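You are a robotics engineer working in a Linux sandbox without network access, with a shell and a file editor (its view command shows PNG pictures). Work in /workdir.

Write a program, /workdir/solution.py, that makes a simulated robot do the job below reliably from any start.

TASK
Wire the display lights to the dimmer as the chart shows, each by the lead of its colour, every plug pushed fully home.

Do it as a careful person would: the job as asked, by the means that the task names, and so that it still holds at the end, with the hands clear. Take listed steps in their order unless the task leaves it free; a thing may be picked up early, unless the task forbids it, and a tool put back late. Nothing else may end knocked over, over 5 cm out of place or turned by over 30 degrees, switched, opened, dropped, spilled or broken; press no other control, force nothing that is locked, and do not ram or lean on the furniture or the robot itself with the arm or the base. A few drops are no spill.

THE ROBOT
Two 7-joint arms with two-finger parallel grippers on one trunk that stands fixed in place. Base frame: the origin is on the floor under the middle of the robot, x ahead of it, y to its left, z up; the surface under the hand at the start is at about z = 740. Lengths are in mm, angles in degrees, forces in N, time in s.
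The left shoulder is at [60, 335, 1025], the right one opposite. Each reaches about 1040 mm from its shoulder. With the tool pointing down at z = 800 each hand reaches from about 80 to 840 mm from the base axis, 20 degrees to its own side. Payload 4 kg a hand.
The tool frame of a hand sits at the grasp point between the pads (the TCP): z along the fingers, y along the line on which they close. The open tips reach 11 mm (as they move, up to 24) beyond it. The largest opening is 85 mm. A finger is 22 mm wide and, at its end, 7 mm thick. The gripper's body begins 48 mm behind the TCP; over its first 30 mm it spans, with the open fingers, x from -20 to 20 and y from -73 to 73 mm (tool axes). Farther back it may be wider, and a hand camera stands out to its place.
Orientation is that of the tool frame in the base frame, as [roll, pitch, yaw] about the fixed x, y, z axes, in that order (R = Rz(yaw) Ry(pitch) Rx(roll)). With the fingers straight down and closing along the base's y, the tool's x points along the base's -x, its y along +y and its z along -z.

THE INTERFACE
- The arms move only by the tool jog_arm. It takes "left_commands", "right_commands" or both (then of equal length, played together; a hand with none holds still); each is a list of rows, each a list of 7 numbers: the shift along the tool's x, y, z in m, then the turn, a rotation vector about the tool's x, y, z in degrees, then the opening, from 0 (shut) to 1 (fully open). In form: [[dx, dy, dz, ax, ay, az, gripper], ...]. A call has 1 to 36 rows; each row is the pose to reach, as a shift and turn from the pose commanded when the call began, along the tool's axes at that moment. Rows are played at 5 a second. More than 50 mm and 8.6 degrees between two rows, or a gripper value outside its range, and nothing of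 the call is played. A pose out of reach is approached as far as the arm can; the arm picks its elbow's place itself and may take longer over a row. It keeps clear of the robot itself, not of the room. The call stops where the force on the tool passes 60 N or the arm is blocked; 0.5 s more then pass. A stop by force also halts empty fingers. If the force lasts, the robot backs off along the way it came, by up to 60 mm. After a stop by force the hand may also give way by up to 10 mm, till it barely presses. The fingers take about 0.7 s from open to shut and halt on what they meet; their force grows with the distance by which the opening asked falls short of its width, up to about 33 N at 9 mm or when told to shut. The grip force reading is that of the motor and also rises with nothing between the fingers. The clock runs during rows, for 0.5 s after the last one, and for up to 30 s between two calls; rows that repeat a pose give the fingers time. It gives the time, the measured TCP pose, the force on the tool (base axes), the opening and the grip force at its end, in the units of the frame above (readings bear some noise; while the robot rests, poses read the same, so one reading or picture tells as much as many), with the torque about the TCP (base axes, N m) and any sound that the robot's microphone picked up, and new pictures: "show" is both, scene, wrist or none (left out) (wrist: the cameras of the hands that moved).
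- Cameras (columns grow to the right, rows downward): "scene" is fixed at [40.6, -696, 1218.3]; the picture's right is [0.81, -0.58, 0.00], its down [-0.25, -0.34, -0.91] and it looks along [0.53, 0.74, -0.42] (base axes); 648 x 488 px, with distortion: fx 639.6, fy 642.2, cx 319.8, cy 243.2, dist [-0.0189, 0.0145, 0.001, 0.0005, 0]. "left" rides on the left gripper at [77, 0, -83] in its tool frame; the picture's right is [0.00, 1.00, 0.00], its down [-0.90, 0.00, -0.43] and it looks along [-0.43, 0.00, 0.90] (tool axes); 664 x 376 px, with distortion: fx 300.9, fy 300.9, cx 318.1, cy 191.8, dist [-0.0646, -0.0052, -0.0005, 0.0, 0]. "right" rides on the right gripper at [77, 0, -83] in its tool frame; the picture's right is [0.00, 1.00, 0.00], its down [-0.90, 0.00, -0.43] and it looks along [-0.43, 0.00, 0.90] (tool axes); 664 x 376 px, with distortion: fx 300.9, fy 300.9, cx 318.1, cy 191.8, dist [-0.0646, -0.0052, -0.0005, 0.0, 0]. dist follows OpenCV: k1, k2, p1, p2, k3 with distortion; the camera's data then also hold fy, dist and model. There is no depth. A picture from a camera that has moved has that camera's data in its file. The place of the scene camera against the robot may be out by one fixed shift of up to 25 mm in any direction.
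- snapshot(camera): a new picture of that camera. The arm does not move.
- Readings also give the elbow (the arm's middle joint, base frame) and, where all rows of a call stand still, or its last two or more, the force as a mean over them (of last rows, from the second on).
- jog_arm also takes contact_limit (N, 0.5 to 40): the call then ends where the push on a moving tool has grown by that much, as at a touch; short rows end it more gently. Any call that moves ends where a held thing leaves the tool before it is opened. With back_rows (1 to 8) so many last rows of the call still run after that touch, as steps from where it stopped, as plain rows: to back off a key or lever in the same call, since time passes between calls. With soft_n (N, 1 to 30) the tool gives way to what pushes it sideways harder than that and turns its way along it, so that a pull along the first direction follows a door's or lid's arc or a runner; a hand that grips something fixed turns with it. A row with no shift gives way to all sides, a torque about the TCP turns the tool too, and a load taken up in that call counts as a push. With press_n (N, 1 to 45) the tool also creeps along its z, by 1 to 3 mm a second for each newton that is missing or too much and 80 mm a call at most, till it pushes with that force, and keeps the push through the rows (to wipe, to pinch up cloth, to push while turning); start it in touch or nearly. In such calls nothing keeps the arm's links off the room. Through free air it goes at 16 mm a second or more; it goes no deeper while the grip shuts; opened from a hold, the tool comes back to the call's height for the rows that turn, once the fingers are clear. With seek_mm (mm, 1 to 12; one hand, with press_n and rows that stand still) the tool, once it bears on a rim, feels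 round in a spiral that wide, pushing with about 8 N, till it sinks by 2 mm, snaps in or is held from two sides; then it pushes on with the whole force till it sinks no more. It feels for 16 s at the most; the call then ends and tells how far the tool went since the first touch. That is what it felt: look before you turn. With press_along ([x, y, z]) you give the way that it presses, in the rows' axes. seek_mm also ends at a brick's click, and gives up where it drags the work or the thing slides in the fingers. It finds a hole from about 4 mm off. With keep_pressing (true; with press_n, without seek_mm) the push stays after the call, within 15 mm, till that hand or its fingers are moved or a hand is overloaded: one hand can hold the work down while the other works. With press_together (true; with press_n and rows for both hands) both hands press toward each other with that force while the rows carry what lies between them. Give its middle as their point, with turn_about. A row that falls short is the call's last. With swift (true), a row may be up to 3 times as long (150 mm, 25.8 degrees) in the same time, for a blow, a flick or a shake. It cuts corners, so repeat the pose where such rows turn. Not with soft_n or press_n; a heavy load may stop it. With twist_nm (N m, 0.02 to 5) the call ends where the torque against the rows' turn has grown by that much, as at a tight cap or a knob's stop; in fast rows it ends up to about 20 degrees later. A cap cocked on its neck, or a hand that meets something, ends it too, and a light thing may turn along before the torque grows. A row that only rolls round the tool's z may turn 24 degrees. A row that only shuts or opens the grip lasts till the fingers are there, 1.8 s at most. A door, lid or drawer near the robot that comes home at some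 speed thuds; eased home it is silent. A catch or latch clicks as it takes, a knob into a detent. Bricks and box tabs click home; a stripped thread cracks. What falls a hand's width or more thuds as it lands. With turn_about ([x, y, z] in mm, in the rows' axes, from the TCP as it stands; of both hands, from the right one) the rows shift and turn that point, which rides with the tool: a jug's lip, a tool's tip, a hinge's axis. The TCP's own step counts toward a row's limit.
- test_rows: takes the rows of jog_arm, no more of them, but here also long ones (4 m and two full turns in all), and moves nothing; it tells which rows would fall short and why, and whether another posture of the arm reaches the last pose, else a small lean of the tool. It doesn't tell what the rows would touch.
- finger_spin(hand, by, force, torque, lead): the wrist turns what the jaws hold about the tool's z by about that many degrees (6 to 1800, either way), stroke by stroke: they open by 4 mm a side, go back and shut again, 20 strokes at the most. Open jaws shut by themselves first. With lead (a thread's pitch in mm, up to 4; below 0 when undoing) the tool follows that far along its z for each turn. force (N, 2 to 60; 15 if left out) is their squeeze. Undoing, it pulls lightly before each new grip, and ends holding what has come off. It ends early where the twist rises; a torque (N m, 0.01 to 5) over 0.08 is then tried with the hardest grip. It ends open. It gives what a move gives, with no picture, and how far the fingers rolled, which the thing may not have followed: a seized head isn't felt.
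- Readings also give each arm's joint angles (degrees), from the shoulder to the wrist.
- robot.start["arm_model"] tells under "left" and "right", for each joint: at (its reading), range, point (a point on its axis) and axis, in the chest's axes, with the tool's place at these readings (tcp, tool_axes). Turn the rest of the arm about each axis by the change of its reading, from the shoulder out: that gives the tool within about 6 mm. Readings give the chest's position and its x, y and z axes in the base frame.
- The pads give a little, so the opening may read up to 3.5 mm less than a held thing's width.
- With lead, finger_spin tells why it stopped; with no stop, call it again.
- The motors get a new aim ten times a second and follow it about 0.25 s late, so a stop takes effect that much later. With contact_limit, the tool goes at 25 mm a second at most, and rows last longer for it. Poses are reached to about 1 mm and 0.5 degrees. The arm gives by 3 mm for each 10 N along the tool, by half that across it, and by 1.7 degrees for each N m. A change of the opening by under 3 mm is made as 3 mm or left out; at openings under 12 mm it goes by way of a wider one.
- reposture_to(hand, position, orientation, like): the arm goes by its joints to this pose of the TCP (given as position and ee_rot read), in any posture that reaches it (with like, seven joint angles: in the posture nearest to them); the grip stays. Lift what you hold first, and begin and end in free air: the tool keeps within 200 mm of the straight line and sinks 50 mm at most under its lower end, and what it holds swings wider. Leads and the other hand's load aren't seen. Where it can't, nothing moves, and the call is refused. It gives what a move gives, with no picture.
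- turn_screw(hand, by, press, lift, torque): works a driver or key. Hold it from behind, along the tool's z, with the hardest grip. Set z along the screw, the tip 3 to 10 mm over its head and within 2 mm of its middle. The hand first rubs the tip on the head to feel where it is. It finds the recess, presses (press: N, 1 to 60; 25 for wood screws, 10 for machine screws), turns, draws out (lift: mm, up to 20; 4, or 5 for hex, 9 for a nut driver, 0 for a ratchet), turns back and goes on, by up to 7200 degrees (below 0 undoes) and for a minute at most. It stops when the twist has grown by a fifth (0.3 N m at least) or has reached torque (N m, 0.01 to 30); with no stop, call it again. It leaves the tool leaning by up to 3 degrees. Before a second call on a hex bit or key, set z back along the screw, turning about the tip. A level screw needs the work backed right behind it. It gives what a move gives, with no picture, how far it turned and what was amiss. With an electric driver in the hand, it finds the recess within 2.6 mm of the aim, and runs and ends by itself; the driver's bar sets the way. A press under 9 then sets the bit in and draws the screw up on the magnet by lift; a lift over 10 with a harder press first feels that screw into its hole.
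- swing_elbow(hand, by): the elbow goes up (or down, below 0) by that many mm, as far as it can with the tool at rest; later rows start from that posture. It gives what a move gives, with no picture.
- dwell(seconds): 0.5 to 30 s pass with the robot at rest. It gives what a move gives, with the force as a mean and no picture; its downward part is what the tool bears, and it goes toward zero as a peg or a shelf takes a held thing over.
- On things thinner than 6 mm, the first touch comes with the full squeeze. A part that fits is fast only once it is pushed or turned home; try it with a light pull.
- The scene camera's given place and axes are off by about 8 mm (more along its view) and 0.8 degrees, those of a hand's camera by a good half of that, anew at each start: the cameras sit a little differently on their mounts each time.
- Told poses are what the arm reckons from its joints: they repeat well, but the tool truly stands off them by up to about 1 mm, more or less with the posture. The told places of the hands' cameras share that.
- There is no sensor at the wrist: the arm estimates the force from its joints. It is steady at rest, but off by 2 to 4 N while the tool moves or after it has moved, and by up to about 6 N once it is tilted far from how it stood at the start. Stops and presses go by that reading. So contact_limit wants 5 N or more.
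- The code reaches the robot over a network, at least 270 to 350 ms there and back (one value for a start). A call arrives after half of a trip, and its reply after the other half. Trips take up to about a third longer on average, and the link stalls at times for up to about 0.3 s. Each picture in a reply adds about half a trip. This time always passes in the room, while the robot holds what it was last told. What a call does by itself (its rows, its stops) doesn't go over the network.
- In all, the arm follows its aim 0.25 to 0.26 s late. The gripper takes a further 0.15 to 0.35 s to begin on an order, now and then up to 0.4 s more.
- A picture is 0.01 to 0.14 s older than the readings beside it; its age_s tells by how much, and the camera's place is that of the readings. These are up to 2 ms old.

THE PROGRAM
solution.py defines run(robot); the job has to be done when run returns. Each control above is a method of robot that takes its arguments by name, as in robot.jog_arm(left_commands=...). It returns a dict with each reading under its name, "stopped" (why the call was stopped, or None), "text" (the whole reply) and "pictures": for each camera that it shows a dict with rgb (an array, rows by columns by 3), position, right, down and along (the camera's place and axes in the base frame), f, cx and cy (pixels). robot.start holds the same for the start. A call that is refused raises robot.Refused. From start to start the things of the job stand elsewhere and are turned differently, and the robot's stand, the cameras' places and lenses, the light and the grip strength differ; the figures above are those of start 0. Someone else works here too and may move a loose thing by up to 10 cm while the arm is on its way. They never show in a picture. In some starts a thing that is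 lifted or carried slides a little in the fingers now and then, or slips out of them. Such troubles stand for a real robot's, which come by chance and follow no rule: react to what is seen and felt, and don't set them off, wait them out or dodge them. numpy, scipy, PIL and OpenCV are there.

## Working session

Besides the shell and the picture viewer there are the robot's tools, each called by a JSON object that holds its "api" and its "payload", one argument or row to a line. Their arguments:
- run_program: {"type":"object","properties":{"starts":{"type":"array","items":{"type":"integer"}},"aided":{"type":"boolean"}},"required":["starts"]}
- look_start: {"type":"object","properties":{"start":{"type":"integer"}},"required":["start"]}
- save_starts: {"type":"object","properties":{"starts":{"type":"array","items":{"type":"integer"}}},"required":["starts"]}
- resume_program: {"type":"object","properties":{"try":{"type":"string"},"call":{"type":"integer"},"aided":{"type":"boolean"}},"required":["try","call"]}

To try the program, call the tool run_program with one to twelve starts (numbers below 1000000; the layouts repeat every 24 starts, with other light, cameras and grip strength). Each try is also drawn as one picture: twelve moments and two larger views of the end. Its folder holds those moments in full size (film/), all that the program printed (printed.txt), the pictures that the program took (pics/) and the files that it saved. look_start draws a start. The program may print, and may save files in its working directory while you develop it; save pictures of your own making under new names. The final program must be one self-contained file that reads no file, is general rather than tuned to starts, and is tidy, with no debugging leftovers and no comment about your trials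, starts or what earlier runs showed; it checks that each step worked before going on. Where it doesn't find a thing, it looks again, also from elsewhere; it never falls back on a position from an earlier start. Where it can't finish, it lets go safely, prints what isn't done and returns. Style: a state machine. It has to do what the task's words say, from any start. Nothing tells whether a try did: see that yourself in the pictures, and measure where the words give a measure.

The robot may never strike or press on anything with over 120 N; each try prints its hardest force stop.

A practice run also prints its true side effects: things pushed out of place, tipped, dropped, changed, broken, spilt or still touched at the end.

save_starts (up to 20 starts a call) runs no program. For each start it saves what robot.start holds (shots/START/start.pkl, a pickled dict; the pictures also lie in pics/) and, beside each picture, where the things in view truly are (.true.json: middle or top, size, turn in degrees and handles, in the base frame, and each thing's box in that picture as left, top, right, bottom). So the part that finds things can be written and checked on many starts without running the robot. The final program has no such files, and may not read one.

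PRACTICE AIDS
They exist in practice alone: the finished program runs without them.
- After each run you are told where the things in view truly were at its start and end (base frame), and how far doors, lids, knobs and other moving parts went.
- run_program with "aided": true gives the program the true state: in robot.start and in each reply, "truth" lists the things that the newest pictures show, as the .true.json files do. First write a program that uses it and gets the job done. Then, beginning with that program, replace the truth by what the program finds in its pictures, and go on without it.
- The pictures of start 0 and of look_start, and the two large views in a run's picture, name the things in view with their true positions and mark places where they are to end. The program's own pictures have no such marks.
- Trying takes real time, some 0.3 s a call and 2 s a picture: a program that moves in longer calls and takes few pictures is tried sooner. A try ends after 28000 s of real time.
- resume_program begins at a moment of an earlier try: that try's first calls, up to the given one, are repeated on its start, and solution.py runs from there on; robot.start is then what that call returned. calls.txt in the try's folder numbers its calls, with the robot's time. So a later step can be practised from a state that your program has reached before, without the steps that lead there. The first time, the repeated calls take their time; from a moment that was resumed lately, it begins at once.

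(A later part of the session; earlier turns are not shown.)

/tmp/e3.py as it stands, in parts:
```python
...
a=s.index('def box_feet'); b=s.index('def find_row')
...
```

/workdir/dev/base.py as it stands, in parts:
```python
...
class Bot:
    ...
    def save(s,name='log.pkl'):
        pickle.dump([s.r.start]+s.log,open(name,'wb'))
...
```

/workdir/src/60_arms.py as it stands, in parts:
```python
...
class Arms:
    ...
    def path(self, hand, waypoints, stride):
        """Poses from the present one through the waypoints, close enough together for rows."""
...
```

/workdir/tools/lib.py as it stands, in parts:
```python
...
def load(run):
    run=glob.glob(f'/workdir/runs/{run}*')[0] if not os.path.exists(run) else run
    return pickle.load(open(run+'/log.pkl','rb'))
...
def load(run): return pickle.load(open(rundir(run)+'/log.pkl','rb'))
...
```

```bash
cd /workdir && sed -n 264,390p src/70_job.py; cat tools/final.py; python tools/final.py; wc -l solution.py; grep -n "note\|truth\|open(" solution.py | head
```

```text
        offered = move.tool_for(given.nudged([0, 0, (PLUG_HEIGHT - taker.piece.width) / 2, 0, 0, 0]))
        if not (arms.tow(move.hand, offered, force=SNAG) and self.is_holding() and arms.is_at(move.hand, offered)):
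            return self.lay_down
        passed = Move(taker, move.socket, Purpose.INSERT, taker.held, taker.piece.width)
        tool = passed.tool_for(taken)
        arms.openings[taker.hand] = taker.opening
        arms.go(taker.hand, tool.nudged([0, 0, -120, 0, 0, 0]), tool.nudged([0, 0, -30, 0, 0, 0]), look=True)
        arms.feel(taker.hand, tool, TOUCH, stride=4.5)
        self.note("met", tool.step_to(arms.pose(taker.hand)).round(1), offered.step_to(arms.pose(move.hand)).round(1), arms.reply["stopped"], arms.joints("left"), arms.joints("right"))
        if arms.is_at(taker.hand, tool):
            arms.set_opening(taker.hand, 0.0)
        self.note("taken", arms.width(taker.hand))
        self.move, spare = (passed, move) if abs(arms.width(taker.hand) - passed.width) < 1.3 else (move, passed)
        arms.set_opening(spare.hand, spare.grasp.opening)
        arms.go(spare.hand, arms.pose(spare.hand).nudged([0, 0, -120, 0, 0, 0]), stride=20.0)
        self.park(spare.hand)
        arms.go(self.move.hand, self.move.tool_for(meeting))
        return self.carry if self.move is passed and self.is_holding() else self.lay_down

    def carry(self):
        """Takes the plug to its socket.

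        A lead whose other end is home is raised, so that it sweeps nothing along, unless another one holds it down.
        """
        arms, hand, goal = self.arms, self.move.hand, self.before_socket()
        arrived = False
        for anchor in self.seated(self.wiring[self.move.grasp.piece.colour]):
            bend = (anchor.p + self.seat(self.move.socket).p) / 2 - self.row.R[:, 0] * 200.0
            over = self.off_the_row(arms.pose(hand)), Pose(bend, goal.R)
            wide = within_reach(hand, goal.shifted(-self.row.R[:, 0] * 120.0))
            arrived = arms.tow(hand, *[self.aloft(hand, pose, anchor) for pose in over], wide, goal, force=SNAG)
        if not arrived and self.is_holding():
            arrived = arms.tow(hand, within_reach(hand, arms.pose(hand).at_height(goal.p[2])), goal, force=SNAG)
        return self.align if arrived and self.is_holding() else self.lay_down

    def align(self):
        """Brings the plug down in front of its socket."""
        arms, hand = self.arms, self.move.hand
        if arms.go(hand, self.tool_at(45.0).shifted(UP * 12), self.tool_at(RUN_UP + 1), stride=20.0):
            arms.go(hand, self.tool_at(RUN_UP))
        return self.push if self.is_holding() and arms.is_at(hand, self.tool_at(RUN_UP)) else self.withdraw

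    def push(self):
        """Pushes the plug in until it snaps home; harder if it has entered but not snapped."""
        arms, hand = self.arms, self.move.hand
        arms.heard.discard("snap")
        for force in PUSHES:
            arms.feel(hand, self.tool_at(-force), force, stride=(self.gap() + force) / 20)
            self.note("pushed", force, "gap", round(self.gap(), 1), "off", self.row.R.T.dot(arms.pose(hand).p - self.tool_at(0).p).round(1), sorted(arms.heard), arms.reply["stopped"] and arms.reply["stopped"][:30], arms.reply[hand + "_force"])
            entered = self.gap() <= (2.5 if self.is_nose_up() else 7.0)
            if self.has_snapped() or not (entered and self.is_holding()):
                break
        if self.has_snapped() or self.move.purpose is Purpose.PRESS:
            self.move.socket.filled = True
            return self.release
        in_line = np.abs(self.offset()[1:]).max() < 5.0 and self.gap() > -2.5
        return self.realign if self.is_holding() and in_line and not self.is_nose_up() else self.withdraw

    def realign(self):
        """Backs off and tilts the hand for the next try: a twisted cord tips its plug nose down."""
        arms, move = self.arms, self.move
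        arms.go(move.hand, self.tool_at(RUN_UP + 1), stride=5.0)
        move.misses += 1
        arms.go(move.hand, self.tool_at(RUN_UP), stride=5.0)
        if not (self.is_holding() and arms.is_at(move.hand, self.tool_at(RUN_UP))):
            return self.withdraw
        return self.push if move.misses < len(SAGS) - 1 else self.search

    def search(self):
        """Feels round for the socket's mouth with the plug's tip."""
        arms, hand = self.arms, self.move.hand
        arms.feel(hand, self.tool_at(-5.0), 6.0, stride=2.0)
        arms.stay(hand, press_n=PUSHES[-1], press_along=(self.row.R[:, 0] @ arms.pose(hand).R).tolist(), seek_mm=5.0)
        self.note("sought", "gap", round(self.gap(), 1), "off", self.row.R.T.dot(arms.pose(hand).p - self.tool_at(0).p).round(1), sorted(arms.heard), arms.reply["stopped"], arms.reply[hand + "_force"])
        self.move.socket.filled = self.has_snapped()
        return self.release if self.move.socket.filled else self.withdraw

    def withdraw(self):
        """Takes the plug away from its socket. One that has tipped up is to be laid level, lest its cord kink."""
        arms, move = self.arms, self.move
        pitch = np.interp(self.offset()[2], (-5.0, -0.5, -0.4), (30.0, 16.0, 0.0))
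        move.askew = any(self.tries[hand, move.socket] for hand in HANDS)
        self.tries[move.hand, move.socket] += 1
        arms.go(move.hand, arms.pose(move.hand).shifted(-self.row.R[:, 0] * 30), stride=5.0)
        if self.is_holding():
            arms.tow(move.hand, self.before_socket(), force=SNAG)
        move.held = move.held.nudged([0, 0, -pitch / 7, 0, -pitch, 0])
        return self.lay_down

    def lay_down(self):
        """Lays the plug on a clear part of the table, from where it will be taken anew."""
        arms, move = self.arms, self.move
        hand = move.hand
        if arms.width(hand) < EMPTY:
            self.note("lost", arms.width(hand), arms.reply["stopped"])
            return self.release
        self.note("lay", arms.width(hand), arms.reply["stopped"])
        place = move.place or self.resting_place()
        self.note("place", place.p.round(), round(place.yaw))
        self.failed_grasps.append(move.grasp)
        self.used_places.append(place)
        tool = move.tool_for(place)
        self.on_edge[move.grasp.piece.colour] = [place] if move.grasp.piece.on_edge else []
        if not arms.tow(hand, tool.at_height(min(arms.pose(hand).p[2], tool.p[2] + 35.0)), force=SNAG):
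            tool = arms.pose(hand).at_height(tool.p[2])
        arms.feel(hand, tool.shifted(UP * 0.5), TOUCH, stride=5.0)
        return self.release

    def release(self):
        arms, move = self.arms, self.move
        lost_at_socket = not self.is_holding() and self.gap() < 50.0
        if move.socket.filled:
            arms.set_opening(move.hand, move.grasp.opening)
            self.retreat(move.hand)
        else:
            self.let_go()
        return self.inspect if lost_at_socket else self.survey

    # ----- the end -----

    def inspect(self):
        """Looks at all sockets from above, for plugs that stand out, are missing, or are there unknown to it."""
        self.doubtful = {}
        self.arms.heard.discard("pop")
        for hand, sockets in zip(HANDS, (self.sockets[:4], self.sockets[:3:-1])):
            self.park(OTHER[hand])
            self.arms.openings[hand] = FULL_OPENING
# builds the clean solution.py (no notes)
import glob,re,py_compile,sys
s=''.join(open(f).read() for f in sorted(glob.glob('/workdir/src/*.py')))
s=re.sub(r'    def note\(self, \*words\):\n.*\n\n','',s)
s=re.sub(r'(?m)^ *self\.note\(.*\n','',s)
s=s.rstrip('\n')+'\n'
out=sys.argv[1] if len(sys.argv)>1 else '/workdir/solution.py'
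open(out,'w').write(s); compile(s,out,'exec')
assert 'note' not in s
print(len(s.split('\n')),'lines')
1773 lines
1772 solution.py
```

```bash
cd /workdir && cat src/60_arms.py; cat dev/main.py
```

```text
# ---------------------------------------------------------------------------
# The arms
# ---------------------------------------------------------------------------

class Arms:
    """Moves the hands by poses in the base frame and keeps the newest readings."""

    def __init__(self, robot):
        self.robot, self.reply = robot, robot.start
        self.openings = {hand: FULL_OPENING for hand in HANDS}
        self.mounts = {hand: level_pose(np.zeros(3), 0.0) for hand in HANDS}
        self.views, self.heard = {}, set()

    def pose(self, hand):
        axes = Rotation.from_euler("xyz", self.reply[hand + "_ee_rot"], degrees=True).as_matrix()
        return Pose(np.array(self.reply[hand + "_position"], float), axes)

    def width(self, hand):
        return float(self.reply[hand + "_gripper_width"])

    def joints(self, hand):
        return np.array(self.reply[hand + "_joint angles"], float)

    def posture(self, hand):
        return Posture.INWARD if self.joints(hand)[5] < 0 else Posture.OUTWARD

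    def is_in(self, hand, posture):
        """Whether the arm has this posture, with no joint wound the long way round."""
        joints = self.joints(hand)
        unwound = joints[1] > 0 and joints[2] < 30 and abs(joints[4] - posture.joints[4]) < 160
        return self.posture(hand) is posture and unwound

    def is_at(self, hand, pose, distance=3.0, angle=3.0):
        step = self.pose(hand).step_to(pose)
        return np.linalg.norm(step[:3]) < distance and np.linalg.norm(step[3:]) < angle

    def call(self, control, **orders):
        """Calls one of the robot's controls; tells whether it ran to its end."""
        try:
            self.reply = reply = getattr(self.robot, control)(**orders)
        except self.robot.Refused:
            return False
        self.heard |= {sound for sound in ("snap", "pop") if sound in str(reply.get("heard"))}
        for hand, picture in (reply.get("pictures") or {}).items():
            if hand in HANDS:
                self.views[hand] = View(picture, hand, self.pose(hand), self.width(hand), self.mounts)
        return not reply.get("stopped")

    def rows(self, hand, poses):
        steps = [self.pose(hand).step_to(pose) for pose in poses]
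        opening = self.openings[hand] / FULL_OPENING
        return [[*map(float, step[:3] / 1000), *map(float, step[3:]), opening] for step in steps]

    def path(self, hand, waypoints, stride):
        """Poses from the present one through the waypoints, close enough together for rows."""
        poses, here, posture = [], self.pose(hand), self.posture(hand)
        for waypoint in waypoints:
            swing = facing(hand, posture, waypoint) - facing(hand, posture, here)
            rest = Rotation.from_matrix(here.R.T @ turn("z", -swing) @ waypoint.R).as_rotvec()
            angle = abs(swing) + np.degrees(np.linalg.norm(rest))
            count = int(max(np.linalg.norm(waypoint.p - here.p) / stride, angle / 7.8)) + 1
            poses += [Pose(here.p + (waypoint.p - here.p) * share,
                           turn("z", swing * share) @ here.R @ Rotation.from_rotvec(rest * share).as_matrix())
                      for share in np.arange(1, count + 1) / count]
            here = waypoint
        return poses

    def move(self, stride=45.0, look=False, limit=None, **waypoints):
        """Takes one or both hands through their waypoints; tells whether nothing stopped them."""
        paths = {hand: self.path(hand, poses, stride) for hand, poses in waypoints.items()}
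        length = max(map(len, paths.values())) + 1
        paths = {hand: poses + poses[-1:] * (length - len(poses)) for hand, poses in paths.items()}
        for first in range(0, length, 22):
            orders = {hand + "_commands": self.rows(hand, poses[first:first + 22]) for hand, poses in paths.items()}
            if limit:
                orders["contact_limit"] = limit
            if look and first + 22 >= length:
                orders["show"] = "wrist"
            if not self.call("jog_arm", **orders):
                return False
        return True

    def go(self, hand, *waypoints, **options):
        return self.move(**{hand: waypoints}, **options)

    def feel(self, hand, goal, force, stride):
        """Goes toward a pose until the tool meets something with this force, and leaves no push on it."""
        if self.go(hand, goal, stride=stride, limit=force):
            here = self.pose(hand)
            if np.linalg.norm(here.p - goal.p) > 3.0:
                self.go(hand, here.shifted(here.p - goal.p))

    def tow(self, hand, *waypoints, force):
        """Carries a lead along; where it is caught, the hand goes back a little to leave it slack."""
        start = self.pose(hand)
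        if self.go(hand, *waypoints, limit=force):
            return True
        back = start.p - self.pose(hand).p
        self.go(hand, self.pose(hand).shifted(back * 20.0 / max(np.linalg.norm(back), 20.0)), stride=10.0)
        return False

    def stay(self, hand, **options):
        """Rows that stand still, for the fingers to move or for a press."""
        rows = [[0.0] * 6 + [self.openings[hand] / FULL_OPENING]] * 4
        return self.call("jog_arm", **{hand + "_commands": rows}, **options)

    def set_opening(self, hand, opening):
        self.openings[hand] = opening
        self.stay(hand)

    def change_posture(self, hand, pose, posture):
        angles = Rotation.from_matrix(pose.R).as_euler("xyz", degrees=True).tolist()
        self.call("reposture_to", hand=hand, position=pose.p.tolist(), orientation=angles, like=list(posture.joints))



class DevJob(Job):
    def survey(self):
        if self.arms.reply['time']>1400 and not all(s.filled for s in self.sockets): return self.finish
        return super().survey()
def run(robot):
    robot=_Recorder(robot); job=DevJob(robot)
    try: job.run()
    finally:
        print({k:v for k,v in job.tries.items() if k in ('survey','haul','comb','hand_over','lay_down','give_up_grasp','withdraw','inspect','reseat')})
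        robot.save(); _pk.dump(((job.row.p,job.row.R) if job.row else None,{h:(m.p,m.R) for h,m in job.arms.mounts.items()},[(s.kind,s.along) for s in job.sockets]),open('cal2.pkl','wb'))
```

{"api": "run_program", "payload": {
  "starts": [98,115,116,117,118,105,102,100,111,99,114,96],
  "aided": false
}}

```text
start 98: the program ran to its end; ended at 774 s after 220 calls; force stops 0; side effects: none; picture: runs/026_start98/film.png
truly, at the start (base frame, mm): red lead middle [299.0, 303.0, 742.0]; red plug middle [324.0, 161.0, 746.0], turned -159.0 degrees; red plug middle [373.0, 179.0, 746.0], turned -159.0 degrees; blue lead middle [456.0, -70.0, 743.0]; blue plug middle [416.0, 69.0, 746.0], turned 6.0 degrees; blue plug middle [468.0, 74.0, 746.0], turned 6.0 degrees; yellow lead middle [526.0, 367.0, 743.0]; yellow plug middle [479.0, 231.0, 746.0], turned 171.0 degrees; yellow plug middle [530.0, 223.0, 746.0], turned 171.0 degrees; black lead middle [420.0, -226.0, 743.0]; black plug middle [348.0, -100.0, 746.0], turned 19.0 degrees; black plug middle [397.0, -83.0, 746.0], turned 19.0 degrees
truly, at the end (base frame, mm): red lead middle [420.0, 0.0, 749.0]; red plug middle [546.0, -130.0, 770.0], turned -90.0 degrees; red plug middle [546.0, 110.0, 770.0], turned -90.0 degrees; blue lead middle [437.0, 189.0, 753.0]; blue plug middle [546.0, 369.0, 770.0], turned -88.0 degrees; blue plug middle [546.0, 69.0, 770.0], turned -89.0 degrees; yellow lead middle [467.0, -71.0, 758.0]; yellow plug middle [546.0, 30.0, 770.0], turned -90.0 degrees; yellow plug middle [546.0, -270.0, 770.0], turned -91.0 degrees; black lead middle [439.0, 64.0, 757.0]; black plug middle [546.0, 229.0, 769.0], turned -88.0 degrees; black plug middle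 [545.0, -10.0, 769.0], turned -90.0 degrees

start 115: the program ran to its end; ended at 1004 s after 284 calls; force stops 0; side effects: none; picture: runs/026_start115/film.png
truly, at the start (base frame, mm): red lead middle [409.0, 227.0, 743.0]; red plug middle [466.0, 96.0, 746.0], turned -144.0 degrees; red plug middle [494.0, 112.0, 746.0], turned -161.0 degrees; blue lead middle [622.0, -271.0, 743.0]; blue plug middle [571.0, -143.0, 746.0], turned 23.0 degrees; blue plug middle [619.0, -123.0, 746.0], turned 23.0 degrees; yellow lead middle [456.0, 69.0, 743.0]; yellow plug middle [474.0, -70.0, 746.0], turned -157.0 degrees; yellow plug middle [527.0, -61.0, 746.0], turned -163.0 degrees; black lead middle [382.0, -316.0, 741.0]; black plug middle [419.0, -176.0, 746.0], turned -25.0 degrees; black plug middle [466.0, -198.0, 746.0], turned -25.0 degrees
truly, at the end (base frame, mm): red lead middle [524.0, -133.0, 751.0]; red plug middle [646.0, -280.0, 770.0], turned -91.0 degrees; red plug middle [646.0, -40.0, 769.0], turned -90.0 degrees; blue lead middle [527.0, 70.0, 750.0]; blue plug middle [646.0, 220.0, 769.0], turned -90.0 degrees; blue plug middle [646.0, -80.0, 770.0], turned -92.0 degrees; yellow lead middle [527.0, -261.0, 750.0]; yellow plug middle [646.0, -420.0, 770.0], turned -90.0 degrees; yellow plug middle [646.0, -120.0, 770.0], turned -89.0 degrees; black lead middle [524.0, -67.0, 752.0]; black plug middle [646.0, 79.0, 770.0], turned -89.0 degrees; black plug middle [646.0, -160.0, 770.0], turned -90.0 degrees

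start 116: the program ran to its end; ended at 710 s after 203 calls; force stops 0; side effects: none; picture: runs/026_start116/film.png
truly, at the start (base frame, mm): red lead middle [353.0, 14.0, 742.0]; red plug middle [400.0, -123.0, 746.0], turned -151.0 degrees; red plug middle [445.0, -98.0, 746.0], turned -151.0 degrees; blue lead middle [524.0, -351.0, 743.0]; blue plug middle [524.0, -205.0, 746.0], turned -2.0 degrees; blue plug middle [573.0, -217.0, 746.0], turned -9.0 degrees; yellow lead middle [507.0, 83.0, 743.0]; yellow plug middle [491.0, -61.0, 746.0], turned -176.0 degrees; yellow plug middle [542.0, -57.0, 746.0], turned -176.0 degrees; black lead middle [478.0, -407.0, 743.0]; black plug middle [393.0, -287.0, 746.0], turned 26.0 degrees; black plug middle [440.0, -271.0, 746.0], turned 23.0 degrees; wiring chart middle [866.0, -24.0, 873.0], turned -86.0 degrees
truly, at the end (base frame, mm): red lead middle [467.0, -158.0, 752.0]; red plug middle [596.0, -280.0, 770.0], turned -90.0 degrees; red plug middle [596.0, -40.0, 770.0], turned -90.0 degrees; blue lead middle [513.0, 55.0, 774.0]; blue plug middle [596.0, 220.0, 770.0], turned -90.0 degrees; blue plug middle [596.0, -80.0, 770.0], turned -91.0 degrees; yellow lead middle [478.0, -265.0, 749.0]; yellow plug middle [596.0, -420.0, 770.0], turned -91.0 degrees; yellow plug middle [596.0, -121.0, 770.0], turned -89.0 degrees; black lead middle [501.0, -16.0, 769.0]; black plug middle [596.0, -160.0, 770.0], turned -92.0 degrees; black plug middle [596.0, 80.0, 770.0], turned -90.0 degrees

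start 117: the program ran to its end; ended at 927 s after 258 calls; force stops 0; side effects: none; picture: runs/026_start117/film.png
truly, at the start (base frame, mm): red lead middle [563.0, 134.0, 743.0]; red plug middle [465.0, 28.0, 746.0], turned 148.0 degrees; red plug middle [509.0, 0.0, 746.0], turned 148.0 degrees; blue lead middle [579.0, -211.0, 743.0]; blue plug middle [564.0, -64.0, 746.0], turned -17.0 degrees; blue plug middle [613.0, -79.0, 746.0], turned -17.0 degrees; yellow lead middle [723.0, 96.0, 779.0]; yellow plug middle [632.0, 13.0, 746.0], turned 147.0 degrees; yellow plug middle [676.0, -15.0, 746.0], turned 147.0 degrees; black lead middle [433.0, -372.0, 740.0]; black plug middle [499.0, -243.0, 746.0], turned -37.0 degrees; black plug middle [540.0, -274.0, 746.0], turned -37.0 degrees
truly, at the end (base frame, mm): red lead middle [578.0, -126.0, 752.0]; red plug middle [696.0, -280.0, 770.0], turned -90.0 degrees; red plug middle [696.0, -40.0, 770.0], turned -90.0 degrees; blue lead middle [578.0, 62.0, 754.0]; blue plug middle [696.0, 219.0, 770.0], turned -90.0 degrees; blue plug middle [696.0, -80.0, 770.0], turned -91.0 degrees; yellow lead middle [576.0, -267.0, 753.0]; yellow plug middle [696.0, -120.0, 770.0], turned 90.0 degrees; yellow plug middle [696.0, -420.0, 770.0], turned -90.0 degrees; black lead middle [571.0, -56.0, 755.0]; black plug middle [696.0, 80.0, 770.0], turned -90.0 degrees; black plug middle [696.0, -160.0, 770.0], turned -91.0 degrees

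start 118: the program ran to its end; ended at 959 s after 274 calls; force stops 0; side effects: none; picture: runs/026_start118/film.png
truly, at the start (base frame, mm): red lead middle [453.0, 277.0, 743.0]; red plug middle [412.0, 138.0, 746.0], turned 174.0 degrees; red plug middle [464.0, 133.0, 746.0], turned 174.0 degrees; blue lead middle [500.0, -287.0, 743.0]; blue plug middle [526.0, -145.0, 746.0], turned -21.0 degrees; blue plug middle [574.0, -163.0, 746.0], turned -21.0 degrees; yellow lead middle [576.0, 184.0, 743.0]; yellow plug middle [536.0, 62.0, 746.0], turned 150.0 degrees; yellow plug middle [581.0, 36.0, 746.0], turned 150.0 degrees; black lead middle [375.0, -166.0, 743.0]; black plug middle [366.0, -21.0, 746.0], turned -7.0 degrees; black plug middle [418.0, -28.0, 746.0], turned -7.0 degrees
truly, at the end (base frame, mm): red lead middle [472.0, -87.0, 753.0]; red plug middle [596.0, -230.0, 770.0], turned -90.0 degrees; red plug middle [596.0, 10.0, 770.0], turned -90.0 degrees; blue lead middle [516.0, 76.0, 759.0]; blue plug middle [596.0, 269.0, 770.0], turned -87.0 degrees; blue plug middle [596.0, -30.0, 770.0], turned -90.0 degrees; yellow lead middle [514.0, -166.0, 752.0]; yellow plug middle [596.0, -370.0, 770.0], turned -91.0 degrees; yellow plug middle [596.0, -70.0, 770.0], turned -91.0 degrees; black lead middle [488.0, 6.0, 755.0]; black plug middle [596.0, -110.0, 770.0], turned -90.0 degrees; black plug middle [596.0, 130.0, 770.0], turned -89.0 degrees

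start 105: the program ran to its end; ended at 639 s after 180 calls; force stops 0; side effects: none; picture: runs/026_start105/film.png
truly, at the start (base frame, mm): red lead middle [440.0, 154.0, 742.0]; red plug middle [479.0, 15.0, 746.0], turned -154.0 degrees; red plug middle [526.0, 38.0, 746.0], turned -154.0 degrees; blue lead middle [649.0, -160.0, 743.0]; blue plug middle [573.0, -43.0, 746.0], turned 32.0 degrees; blue plug middle [617.0, -16.0, 746.0], turned 32.0 degrees; yellow lead middle [606.0, 245.0, 743.0]; yellow plug middle [565.0, 106.0, 746.0], turned 174.0 degrees; yellow plug middle [616.0, 100.0, 746.0], turned 174.0 degrees; black lead middle [519.0, -211.0, 743.0]; black plug middle [458.0, -80.0, 746.0], turned 15.0 degrees; black plug middle [508.0, -66.0, 746.0], turned 15.0 degrees
truly, at the end (base frame, mm): red lead middle [573.0, -116.0, 756.0]; red plug middle [696.0, 9.0, 770.0], turned -89.0 degrees; red plug middle [696.0, -230.0, 770.0], turned -90.0 degrees; blue lead middle [578.0, 110.0, 754.0]; blue plug middle [696.0, 269.0, 770.0], turned -89.0 degrees; blue plug middle [696.0, -30.0, 770.0], turned -90.0 degrees; yellow lead middle [606.0, -175.0, 755.0]; yellow plug middle [696.0, -370.0, 770.0], turned -91.0 degrees; yellow plug middle [696.0, -70.0, 770.0], turned -91.0 degrees; black lead middle [567.0, 5.0, 755.0]; black plug middle [696.0, 130.0, 770.0], turned -90.0 degrees; black plug middle [696.0, -110.0, 770.0], turned -90.0 degrees

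start 102: the program ran to its end; ended at 662 s after 164 calls; force stops 0; side effects: none; picture: runs/026_start102/film.png
truly, at the start (base frame, mm): red lead middle [601.0, 351.0, 743.0]; red plug middle [604.0, 206.0, 746.0], turned -168.0 degrees; red plug middle [655.0, 217.0, 746.0], turned -168.0 degrees; blue lead middle [659.0, -235.0, 743.0]; blue plug middle [595.0, -110.0, 746.0], turned 20.0 degrees; blue plug middle [643.0, -88.0, 746.0], turned 15.0 degrees; yellow lead middle [661.0, 235.0, 743.0]; yellow plug middle [614.0, 103.0, 746.0], turned 166.0 degrees; yellow plug middle [664.0, 90.0, 746.0], turned 166.0 degrees; black lead middle [590.0, -274.0, 743.0]; black plug middle [497.0, -163.0, 746.0], turned 31.0 degrees; black plug middle [543.0, -138.0, 746.0], turned 29.0 degrees
truly, at the end (base frame, mm): red lead middle [600.0, 15.0, 759.0]; red plug middle [696.0, -130.0, 770.0], turned -91.0 degrees; red plug middle [696.0, 110.0, 770.0], turned -91.0 degrees; blue lead middle [603.0, 176.0, 752.0]; blue plug middle [696.0, 370.0, 770.0], turned -89.0 degrees; blue plug middle [696.0, 70.0, 770.0], turned -89.0 degrees; yellow lead middle [595.0, -81.0, 752.0]; yellow plug middle [696.0, -269.0, 770.0], turned -91.0 degrees; yellow plug middle [696.0, 30.0, 769.0], turned -90.0 degrees; black lead middle [568.0, 103.0, 750.0]; black plug middle [696.0, 230.0, 770.0], turned -90.0 degrees; black plug middle [696.0, -10.0, 770.0], turned -90.0 degrees

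start 100: the program ran to its end; ended at 766 s after 226 calls; force stops 0; side effects: none; picture: runs/026_start100/film.png
truly, at the start (base frame, mm): red lead middle [413.0, 56.0, 743.0]; red plug middle [449.0, -84.0, 746.0], turned -155.0 degrees; red plug middle [496.0, -62.0, 746.0], turned -155.0 degrees; blue lead middle [610.0, -187.0, 743.0]; blue plug middle [573.0, -48.0, 746.0], turned 5.0 degrees; blue plug middle [625.0, -44.0, 746.0], turned 5.0 degrees; yellow lead middle [546.0, 162.0, 743.0]; yellow plug middle [573.0, 20.0, 746.0], turned -159.0 degrees; yellow plug middle [622.0, 39.0, 746.0], turned -159.0 degrees; black lead middle [457.0, -292.0, 743.0]; black plug middle [418.0, -153.0, 746.0], turned 5.0 degrees; black plug middle [470.0, -148.0, 746.0], turned 5.0 degrees
truly, at the end (base frame, mm): red lead middle [523.0, -92.0, 752.0]; red plug middle [646.0, -230.0, 770.0], turned -91.0 degrees; red plug middle [646.0, 10.0, 770.0], turned -90.0 degrees; blue lead middle [529.0, 116.0, 750.0]; blue plug middle [646.0, 269.0, 769.0], turned -90.0 degrees; blue plug middle [646.0, -30.0, 770.0], turned -91.0 degrees; yellow lead middle [582.0, -249.0, 758.0]; yellow plug middle [646.0, -370.0, 770.0], turned -90.0 degrees; yellow plug middle [646.0, -71.0, 770.0], turned -88.0 degrees; black lead middle [526.0, -23.0, 752.0]; black plug middle [646.0, 130.0, 769.0], turned -90.0 degrees; black plug middle [646.0, -111.0, 770.0], turned -89.0 degrees

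start 111: the program ran to its end; ended at 1060 s after 320 calls; force stops 0; side effects: none; picture: runs/026_start111/film.png
truly, at the start (base frame, mm): red lead middle [522.0, 351.0, 743.0]; red plug middle [499.0, 208.0, 746.0], turned -179.0 degrees; red plug middle [551.0, 210.0, 746.0], turned -179.0 degrees; blue lead middle [489.0, -66.0, 744.0]; blue plug middle [414.0, 55.0, 746.0], turned 22.0 degrees; blue plug middle [462.0, 74.0, 746.0], turned 22.0 degrees; yellow lead middle [587.0, 211.0, 773.0]; yellow plug middle [520.0, 97.0, 746.0], turned 161.0 degrees; yellow plug middle [569.0, 79.0, 746.0], turned 161.0 degrees; black lead middle [498.0, -193.0, 743.0]; black plug middle [456.0, -54.0, 746.0], turned 6.0 degrees; black plug middle [508.0, -49.0, 746.0], turned 6.0 degrees; wiring chart middle [862.0, 169.0, 873.0], turned -82.0 degrees
truly, at the end (base frame, mm): red lead middle [499.0, 26.0, 764.0]; red plug middle [596.0, -130.0, 770.0], turned 90.0 degrees; red plug middle [596.0, 110.0, 770.0], turned -90.0 degrees; blue lead middle [508.0, 171.0, 760.0]; blue plug middle [596.0, 370.0, 770.0], turned -89.0 degrees; blue plug middle [595.0, 69.0, 770.0], turned -87.0 degrees; yellow lead middle [497.0, -85.0, 758.0]; yellow plug middle [596.0, -270.0, 770.0], turned 90.0 degrees; yellow plug middle [596.0, 30.0, 769.0], turned -90.0 degrees; black lead middle [484.0, 96.0, 762.0]; black plug middle [596.0, -11.0, 770.0], turned -89.0 degrees; black plug middle [596.0, 230.0, 770.0], turned -90.0 degrees

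start 99: the program ran to its end; ended at 2269 s after 700 calls; force stops 0; side effects: none; picture: runs/026_start99/film.png
truly, at the start (base frame, mm): red lead middle [608.0, 409.0, 743.0]; red plug middle [552.0, 275.0, 746.0], turned 167.0 degrees; red plug middle [603.0, 264.0, 746.0], turned 167.0 degrees; blue lead middle [641.0, -24.0, 743.0]; blue plug middle [560.0, 89.0, 746.0], turned 34.0 degrees; blue plug middle [603.0, 119.0, 746.0], turned 34.0 degrees; yellow lead middle [663.0, 322.0, 743.0]; yellow plug middle [614.0, 187.0, 746.0], turned 169.0 degrees; yellow plug middle [665.0, 177.0, 746.0], turned 169.0 degrees; black lead middle [423.0, -77.0, 738.0]; black plug middle [490.0, 51.0, 746.0], turned -38.0 degrees; black plug middle [531.0, 19.0, 746.0], turned -38.0 degrees
truly, at the end (base frame, mm): red lead middle [569.0, 38.0, 751.0]; red plug middle [696.0, -80.0, 770.0], turned -91.0 degrees; red plug middle [696.0, 159.0, 770.0], turned -89.0 degrees; blue lead middle [579.0, 256.0, 751.0]; blue plug middle [696.0, 419.0, 770.0], turned -88.0 degrees; blue plug middle [696.0, 119.0, 770.0], turned -89.0 degrees; yellow lead middle [607.0, -24.0, 754.0]; yellow plug middle [695.0, -220.0, 769.0], turned -90.0 degrees; yellow plug middle [696.0, 80.0, 770.0], turned -90.0 degrees; black lead middle [615.0, 126.0, 760.0]; black plug middle [696.0, 280.0, 770.0], turned -90.0 degrees; black plug middle [696.0, 40.0, 770.0], turned 82.0 degrees

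start 114: the program ran to its end; ended at 959 s after 259 calls; force stops 0; side effects: none; picture: runs/026_start114/film.png
truly, at the start (base frame, mm): red lead middle [565.0, 230.0, 744.0]; red plug middle [488.0, 118.0, 748.0], turned 167.0 degrees; red plug middle [547.0, 75.0, 746.0], turned 163.0 degrees; blue lead middle [650.0, -311.0, 743.0]; blue plug middle [618.0, -173.0, 746.0], turned 7.0 degrees; blue plug middle [666.0, -166.0, 746.0], turned 3.0 degrees; yellow lead middle [521.0, 148.0, 743.0]; yellow plug middle [551.0, 7.0, 746.0], turned -159.0 degrees; yellow plug middle [599.0, 28.0, 746.0], turned -163.0 degrees; black lead middle [619.0, -200.0, 743.0]; black plug middle [574.0, -63.0, 746.0], turned 7.0 degrees; black plug middle [625.0, -55.0, 746.0], turned 7.0 degrees
truly, at the end (base frame, mm): red lead middle [568.0, -48.0, 751.0]; red plug middle [696.0, -180.0, 770.0], turned -90.0 degrees; red plug middle [696.0, 60.0, 770.0], turned -90.0 degrees; blue lead middle [583.0, 171.0, 755.0]; blue plug middle [696.0, 319.0, 770.0], turned 90.0 degrees; blue plug middle [696.0, 20.0, 770.0], turned -90.0 degrees; yellow lead middle [578.0, -168.0, 749.0]; yellow plug middle [696.0, -320.0, 770.0], turned -90.0 degrees; yellow plug middle [696.0, -20.0, 770.0], turned -89.0 degrees; black lead middle [570.0, 46.0, 754.0]; black plug middle [696.0, 180.0, 770.0], turned -90.0 degrees; black plug middle [696.0, -60.0, 770.0], turned -91.0 degrees

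start 96: the program ran to its end; ended at 622 s after 177 calls; force stops 0; side effects: none; picture: runs/026_start96/film.png
truly, at the start (base frame, mm): red lead middle [337.0, 130.0, 743.0]; red plug middle [349.0, -14.0, 746.0], turned -165.0 degrees; red plug middle [399.0, 0.0, 746.0], turned -165.0 degrees; blue lead middle [486.0, -126.0, 743.0]; blue plug middle [441.0, 6.0, 746.0], turned 18.0 degrees; blue plug middle [491.0, 21.0, 746.0], turned 18.0 degrees; yellow lead middle [456.0, 229.0, 743.0]; yellow plug middle [441.0, 85.0, 746.0], turned -176.0 degrees; yellow plug middle [493.0, 89.0, 746.0], turned -176.0 degrees; black lead middle [342.0, -224.0, 743.0]; black plug middle [305.0, -84.0, 746.0], turned 4.0 degrees; black plug middle [357.0, -80.0, 746.0], turned 4.0 degrees; wiring chart middle [826.0, 101.0, 873.0], turned -82.0 degrees
truly, at the end (base frame, mm): red lead middle [422.0, -38.0, 755.0]; red plug middle [546.0, -180.0, 770.0], turned -91.0 degrees; red plug middle [546.0, 60.0, 770.0], turned -90.0 degrees; blue lead middle [431.0, 159.0, 751.0]; blue plug middle [546.0, 320.0, 770.0], turned -90.0 degrees; blue plug middle [546.0, 20.0, 770.0], turned -90.0 degrees; yellow lead middle [450.0, -130.0, 758.0]; yellow plug middle [546.0, -320.0, 770.0], turned -90.0 degrees; yellow plug middle [546.0, -20.0, 770.0], turned -91.0 degrees; black lead middle [423.0, 31.0, 753.0]; black plug middle [546.0, 180.0, 770.0], turned -90.0 degrees; black plug middle [546.0, -60.0, 770.0], turned -90.0 degrees
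```

```bash
cd /workdir && cp solution.py old/solution_026.py && cp -r src old/src_026 && for d in runs/026_*; do echo "$d: $(cat $d/printed.txt | head -5)"; done; ls runs/026_start99; ls runs/026_start99/pics | wc -l; head -5 runs/026_start99/calls.txt; tail -3 runs/026_start99/calls.txt
```

```text
runs/026_start100: 
runs/026_start102: 
runs/026_start105: 
runs/026_start111: 
runs/026_start114: 
runs/026_start115: 
runs/026_start116: 
runs/026_start117: 
runs/026_start118: 
runs/026_start96: 
runs/026_start98: 
runs/026_start99: 
calls.txt
film
film.png
pics
printed.txt
solution.py
350
1 2.1 s jog_arm
2 3.3 s jog_arm
3 19.4 s reposture_to
4 20.7 s jog_arm
5 34.6 s reposture_to
698 2263.7 s jog_arm
699 2265.3 s jog_arm
700 2269.0 s jog_arm
```

View /workdir/runs/026_start99/film.png

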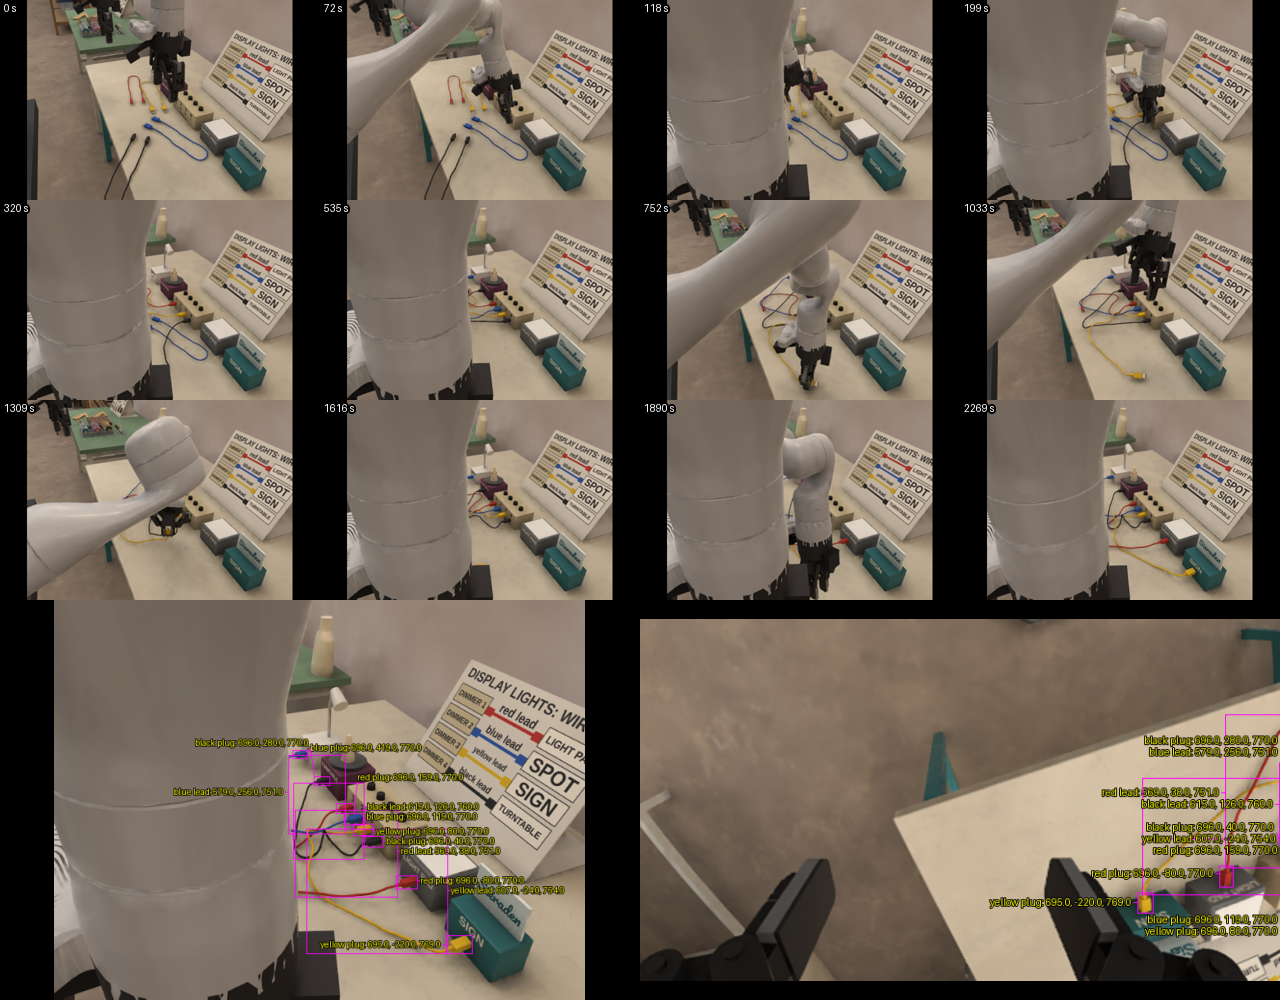

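```bash
cd /workdir && ls runs/026_start99/pics | head -8; ls runs/026_start99/pics/*.png | wc -l; cat > tools/sheet.py <<'EOF'
# contact sheet of a clean run's pictures: sheet.py RUN first last [step] [cols]
import sys,glob,os,json
from PIL import Image,ImageDraw
run=sys.argv[1]; a,b=int(sys.argv[2]),int(sys.argv[3]); step=int(sys.argv[4]) if len(sys.argv)>4 else 1; cols=int(sys.argv[5]) if len(sys.argv)>5 else 4
fs=[f for f in sorted(glob.glob(f'/workdir/runs/{run}/pics/*.png')+glob.glob(f'/workdir/runs/{run}/pics/*.jpg')) if a<=int(os.path.basename(f).split('_')[0])<=b and 'scene' not in f][::step]
w=1600//cols; h=w*376//664
S=Image.new('RGB',(w*cols,h*((len(fs)+cols-1)//cols)))
for i,f in enumerate(fs):
    im=Image.open(f).convert('RGB').resize((w,h),Image.LANCZOS); ImageDraw.Draw(im).text((3,3),os.path.basename(f)[:-4],fill=(0,255,0)); S.paste(im,(w*(i%cols),h*(i//cols)))
S.save('/workdir/view/a.png'); print(len(fs))
EOF
ls runs/026_start99/pics/*.png | xargs -n1 basename | sed 's/.png//;s/left/l/;s/right/r/' | tr '\n' ' '; cat runs/026_start99/pics/$(ls runs/026_start99/pics | grep json | sed -n 30p)
```

```text
000_left.json
000_left.png
000_right.json
000_right.png
000_scene.json
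000_scene.png
008_left.json
008_left.png
175
000_l 000_r 000_scene 008_l 008_r 011_l 012_l 013_l 015_l 016_l 018_l 022_r 023_r 024_r 026_r 027_r 029_r 030_r 032_l 032_r 035_l 051_l 051_r 054_l 068_l 068_r 071_l 085_l 085_r 088_l 092_r 093_r 108_l 108_r 109_l 109_r 111_l 124_l 124_r 129_l 145_l 145_r 147_l 161_l 161_r 163_l 178_l 178_r 180_l 193_l 193_r 196_r 227_l 227_r 228_l 228_r 230_r 243_l 243_r 244_l 244_r 246_r 259_l 259_r 261_r 274_l 274_r 276_r 289_l 289_r 291_l 304_l 304_r 306_r 319_l 319_r 321_r 334_l 334_r 336_r 348_l 348_r 351_r 363_l 363_r 365_r 378_l 378_r 380_r 392_l 392_r 395_l 407_l 407_r 409_r 429_l 429_r 431_r 447_l 447_r 448_r 465_l 465_r 469_l 472_l 484_l 485_l 486_l 487_l 490_r 491_r 492_r 493_r 496_l 506_l 515_l 515_r 517_l 529_l 529_r 532_l 544_l 544_r 547_l 560_l 560_r 562_r 575_l 575_r 577_l 589_l 589_r 591_l 604_l 604_r 606_r 618_l 618_r 620_r 632_l 632_r 634_l 647_l 647_r 649_r 661_l 661_r 663_r 676_l 676_r 678_r 690_l 690_r 692_r 704_l 704_r 706_r 721_l 722_l 723_l 724_l 727_r 728_r 729_r 730_r 733_l 743_r 753_l 754_l 755_l 756_l 759_r 760_r 761_r 762_r {"position": [616.4, 263.5, 921.8], "right": [0.998, -0.0645, -0.0042], "down": [-0.0564, -0.9006, 0.4312], "along": [-0.0316, -0.43, -0.9023], "f": 300.9, "cx": 318.1, "cy": 191.8, "fy": 300.9, "dist": [-0.0646, -0.0052, -0.0005, 0.0, 0], "model": "radial", "age_s": 0.02}
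```

```bash
cd /workdir && python - <<'EOF'
import glob,os
from PIL import Image,ImageDraw
run='026_start99'
import json
names='147_l 163_l 180_l 196_r 230_r 246_r 261_r 276_r 291_l 306_r 321_r 336_r 351_r 365_r 380_r 395_l 409_r 431_r 448_r 469_l'.split()
fs=[glob.glob(f'runs/{run}/pics/{n}*.png')[0] for n in names]
cols=4;w=400;h=w*376//664
S=Image.new('RGB',(w*cols,h*((len(fs)+cols-1)//cols)))
for i,f in enumerate(fs):
    im=Image.open(f).convert('RGB').resize((w,h),Image.LANCZOS); ImageDraw.Draw(im).text((3,3),os.path.basename(f)[:-4],fill=(0,255,0)); S.paste(im,(w*(i%cols),h*(i//cols)))
    print(os.path.basename(f),json.load(open(f[:-4]+'.json'))['position'],end='; ')
S.save('view/a.png')
EOF
```

```text
147_left.png [437.4, -8.0, 919.8]; 163_left.png [550.3, 37.7, 920.0]; 180_left.png [523.7, 275.1, 922.2]; 196_right.png [533.0, 121.8, 916.8]; 230_right.png [512.5, -181.0, 918.2]; 246_right.png [459.7, -129.1, 918.6]; 261_right.png [491.6, -127.5, 917.7]; 276_right.png [517.6, -145.0, 917.4]; 291_left.png [535.3, -54.8, 920.1]; 306_right.png [516.5, -45.8, 917.8]; 321_right.png [482.5, -145.5, 918.2]; 336_right.png [463.1, -107.3, 917.9]; 351_right.png [487.5, -124.5, 918.1]; 365_right.png [457.5, -134.8, 918.3]; 380_right.png [517.6, -151.6, 918.3]; 395_left.png [506.6, -33.5, 917.9]; 409_right.png [529.3, 34.2, 918.1]; 431_right.png [638.8, 38.3, 918.3]; 448_right.png [545.0, -72.6, 923.6]; 469_left.png [675.0, 10.1, 922.2]; 
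```

View /workdir/view/a.png

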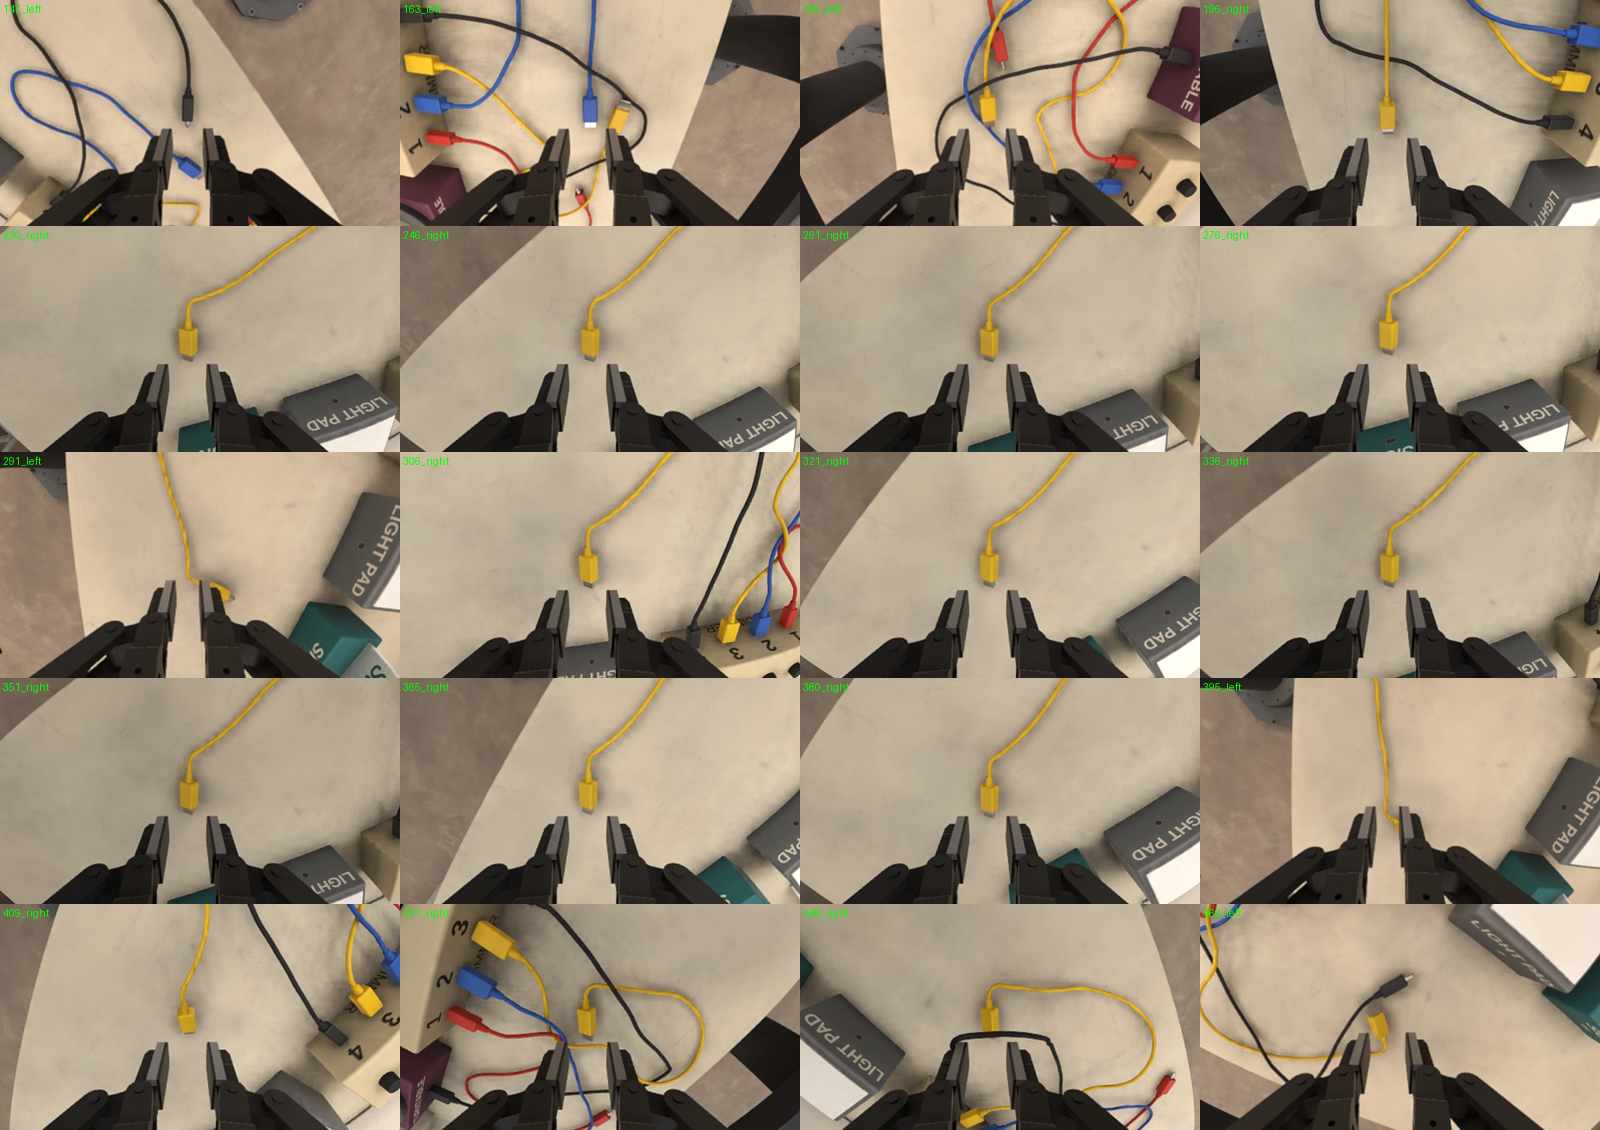

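```bash
cd /workdir && cat > tools/pick.py <<'EOF'
# pick.py RUN cols name name ...   -> view/a.png
import sys,glob,os,json
from PIL import Image,ImageDraw
run=sys.argv[1]; cols=int(sys.argv[2])
fs=[glob.glob(f'/workdir/runs/{run}/pics/{n}*.png')[0] for n in sys.argv[3:]]
w=1600//cols;h=w*376//664
S=Image.new('RGB',(w*cols,h*((len(fs)+cols-1)//cols)))
for i,f in enumerate(fs):
    im=Image.open(f).convert('RGB').resize((w,h),Image.LANCZOS); ImageDraw.Draw(im).text((3,3),os.path.basename(f)[:-4],fill=(0,255,0)); S.paste(im,(w*(i%cols),h*(i//cols)))
S.save('/workdir/view/a.png')
EOF
python tools/pick.py 026_start99 4 496_l 506_l 517_l 532_l 547_l 562_r 577_l 591_l 606_r 620_r 634_l 649_r 663_r 678_r 692_r 706_r 733_l 743_r 756_l 762_r
```

```text
(no output)
```

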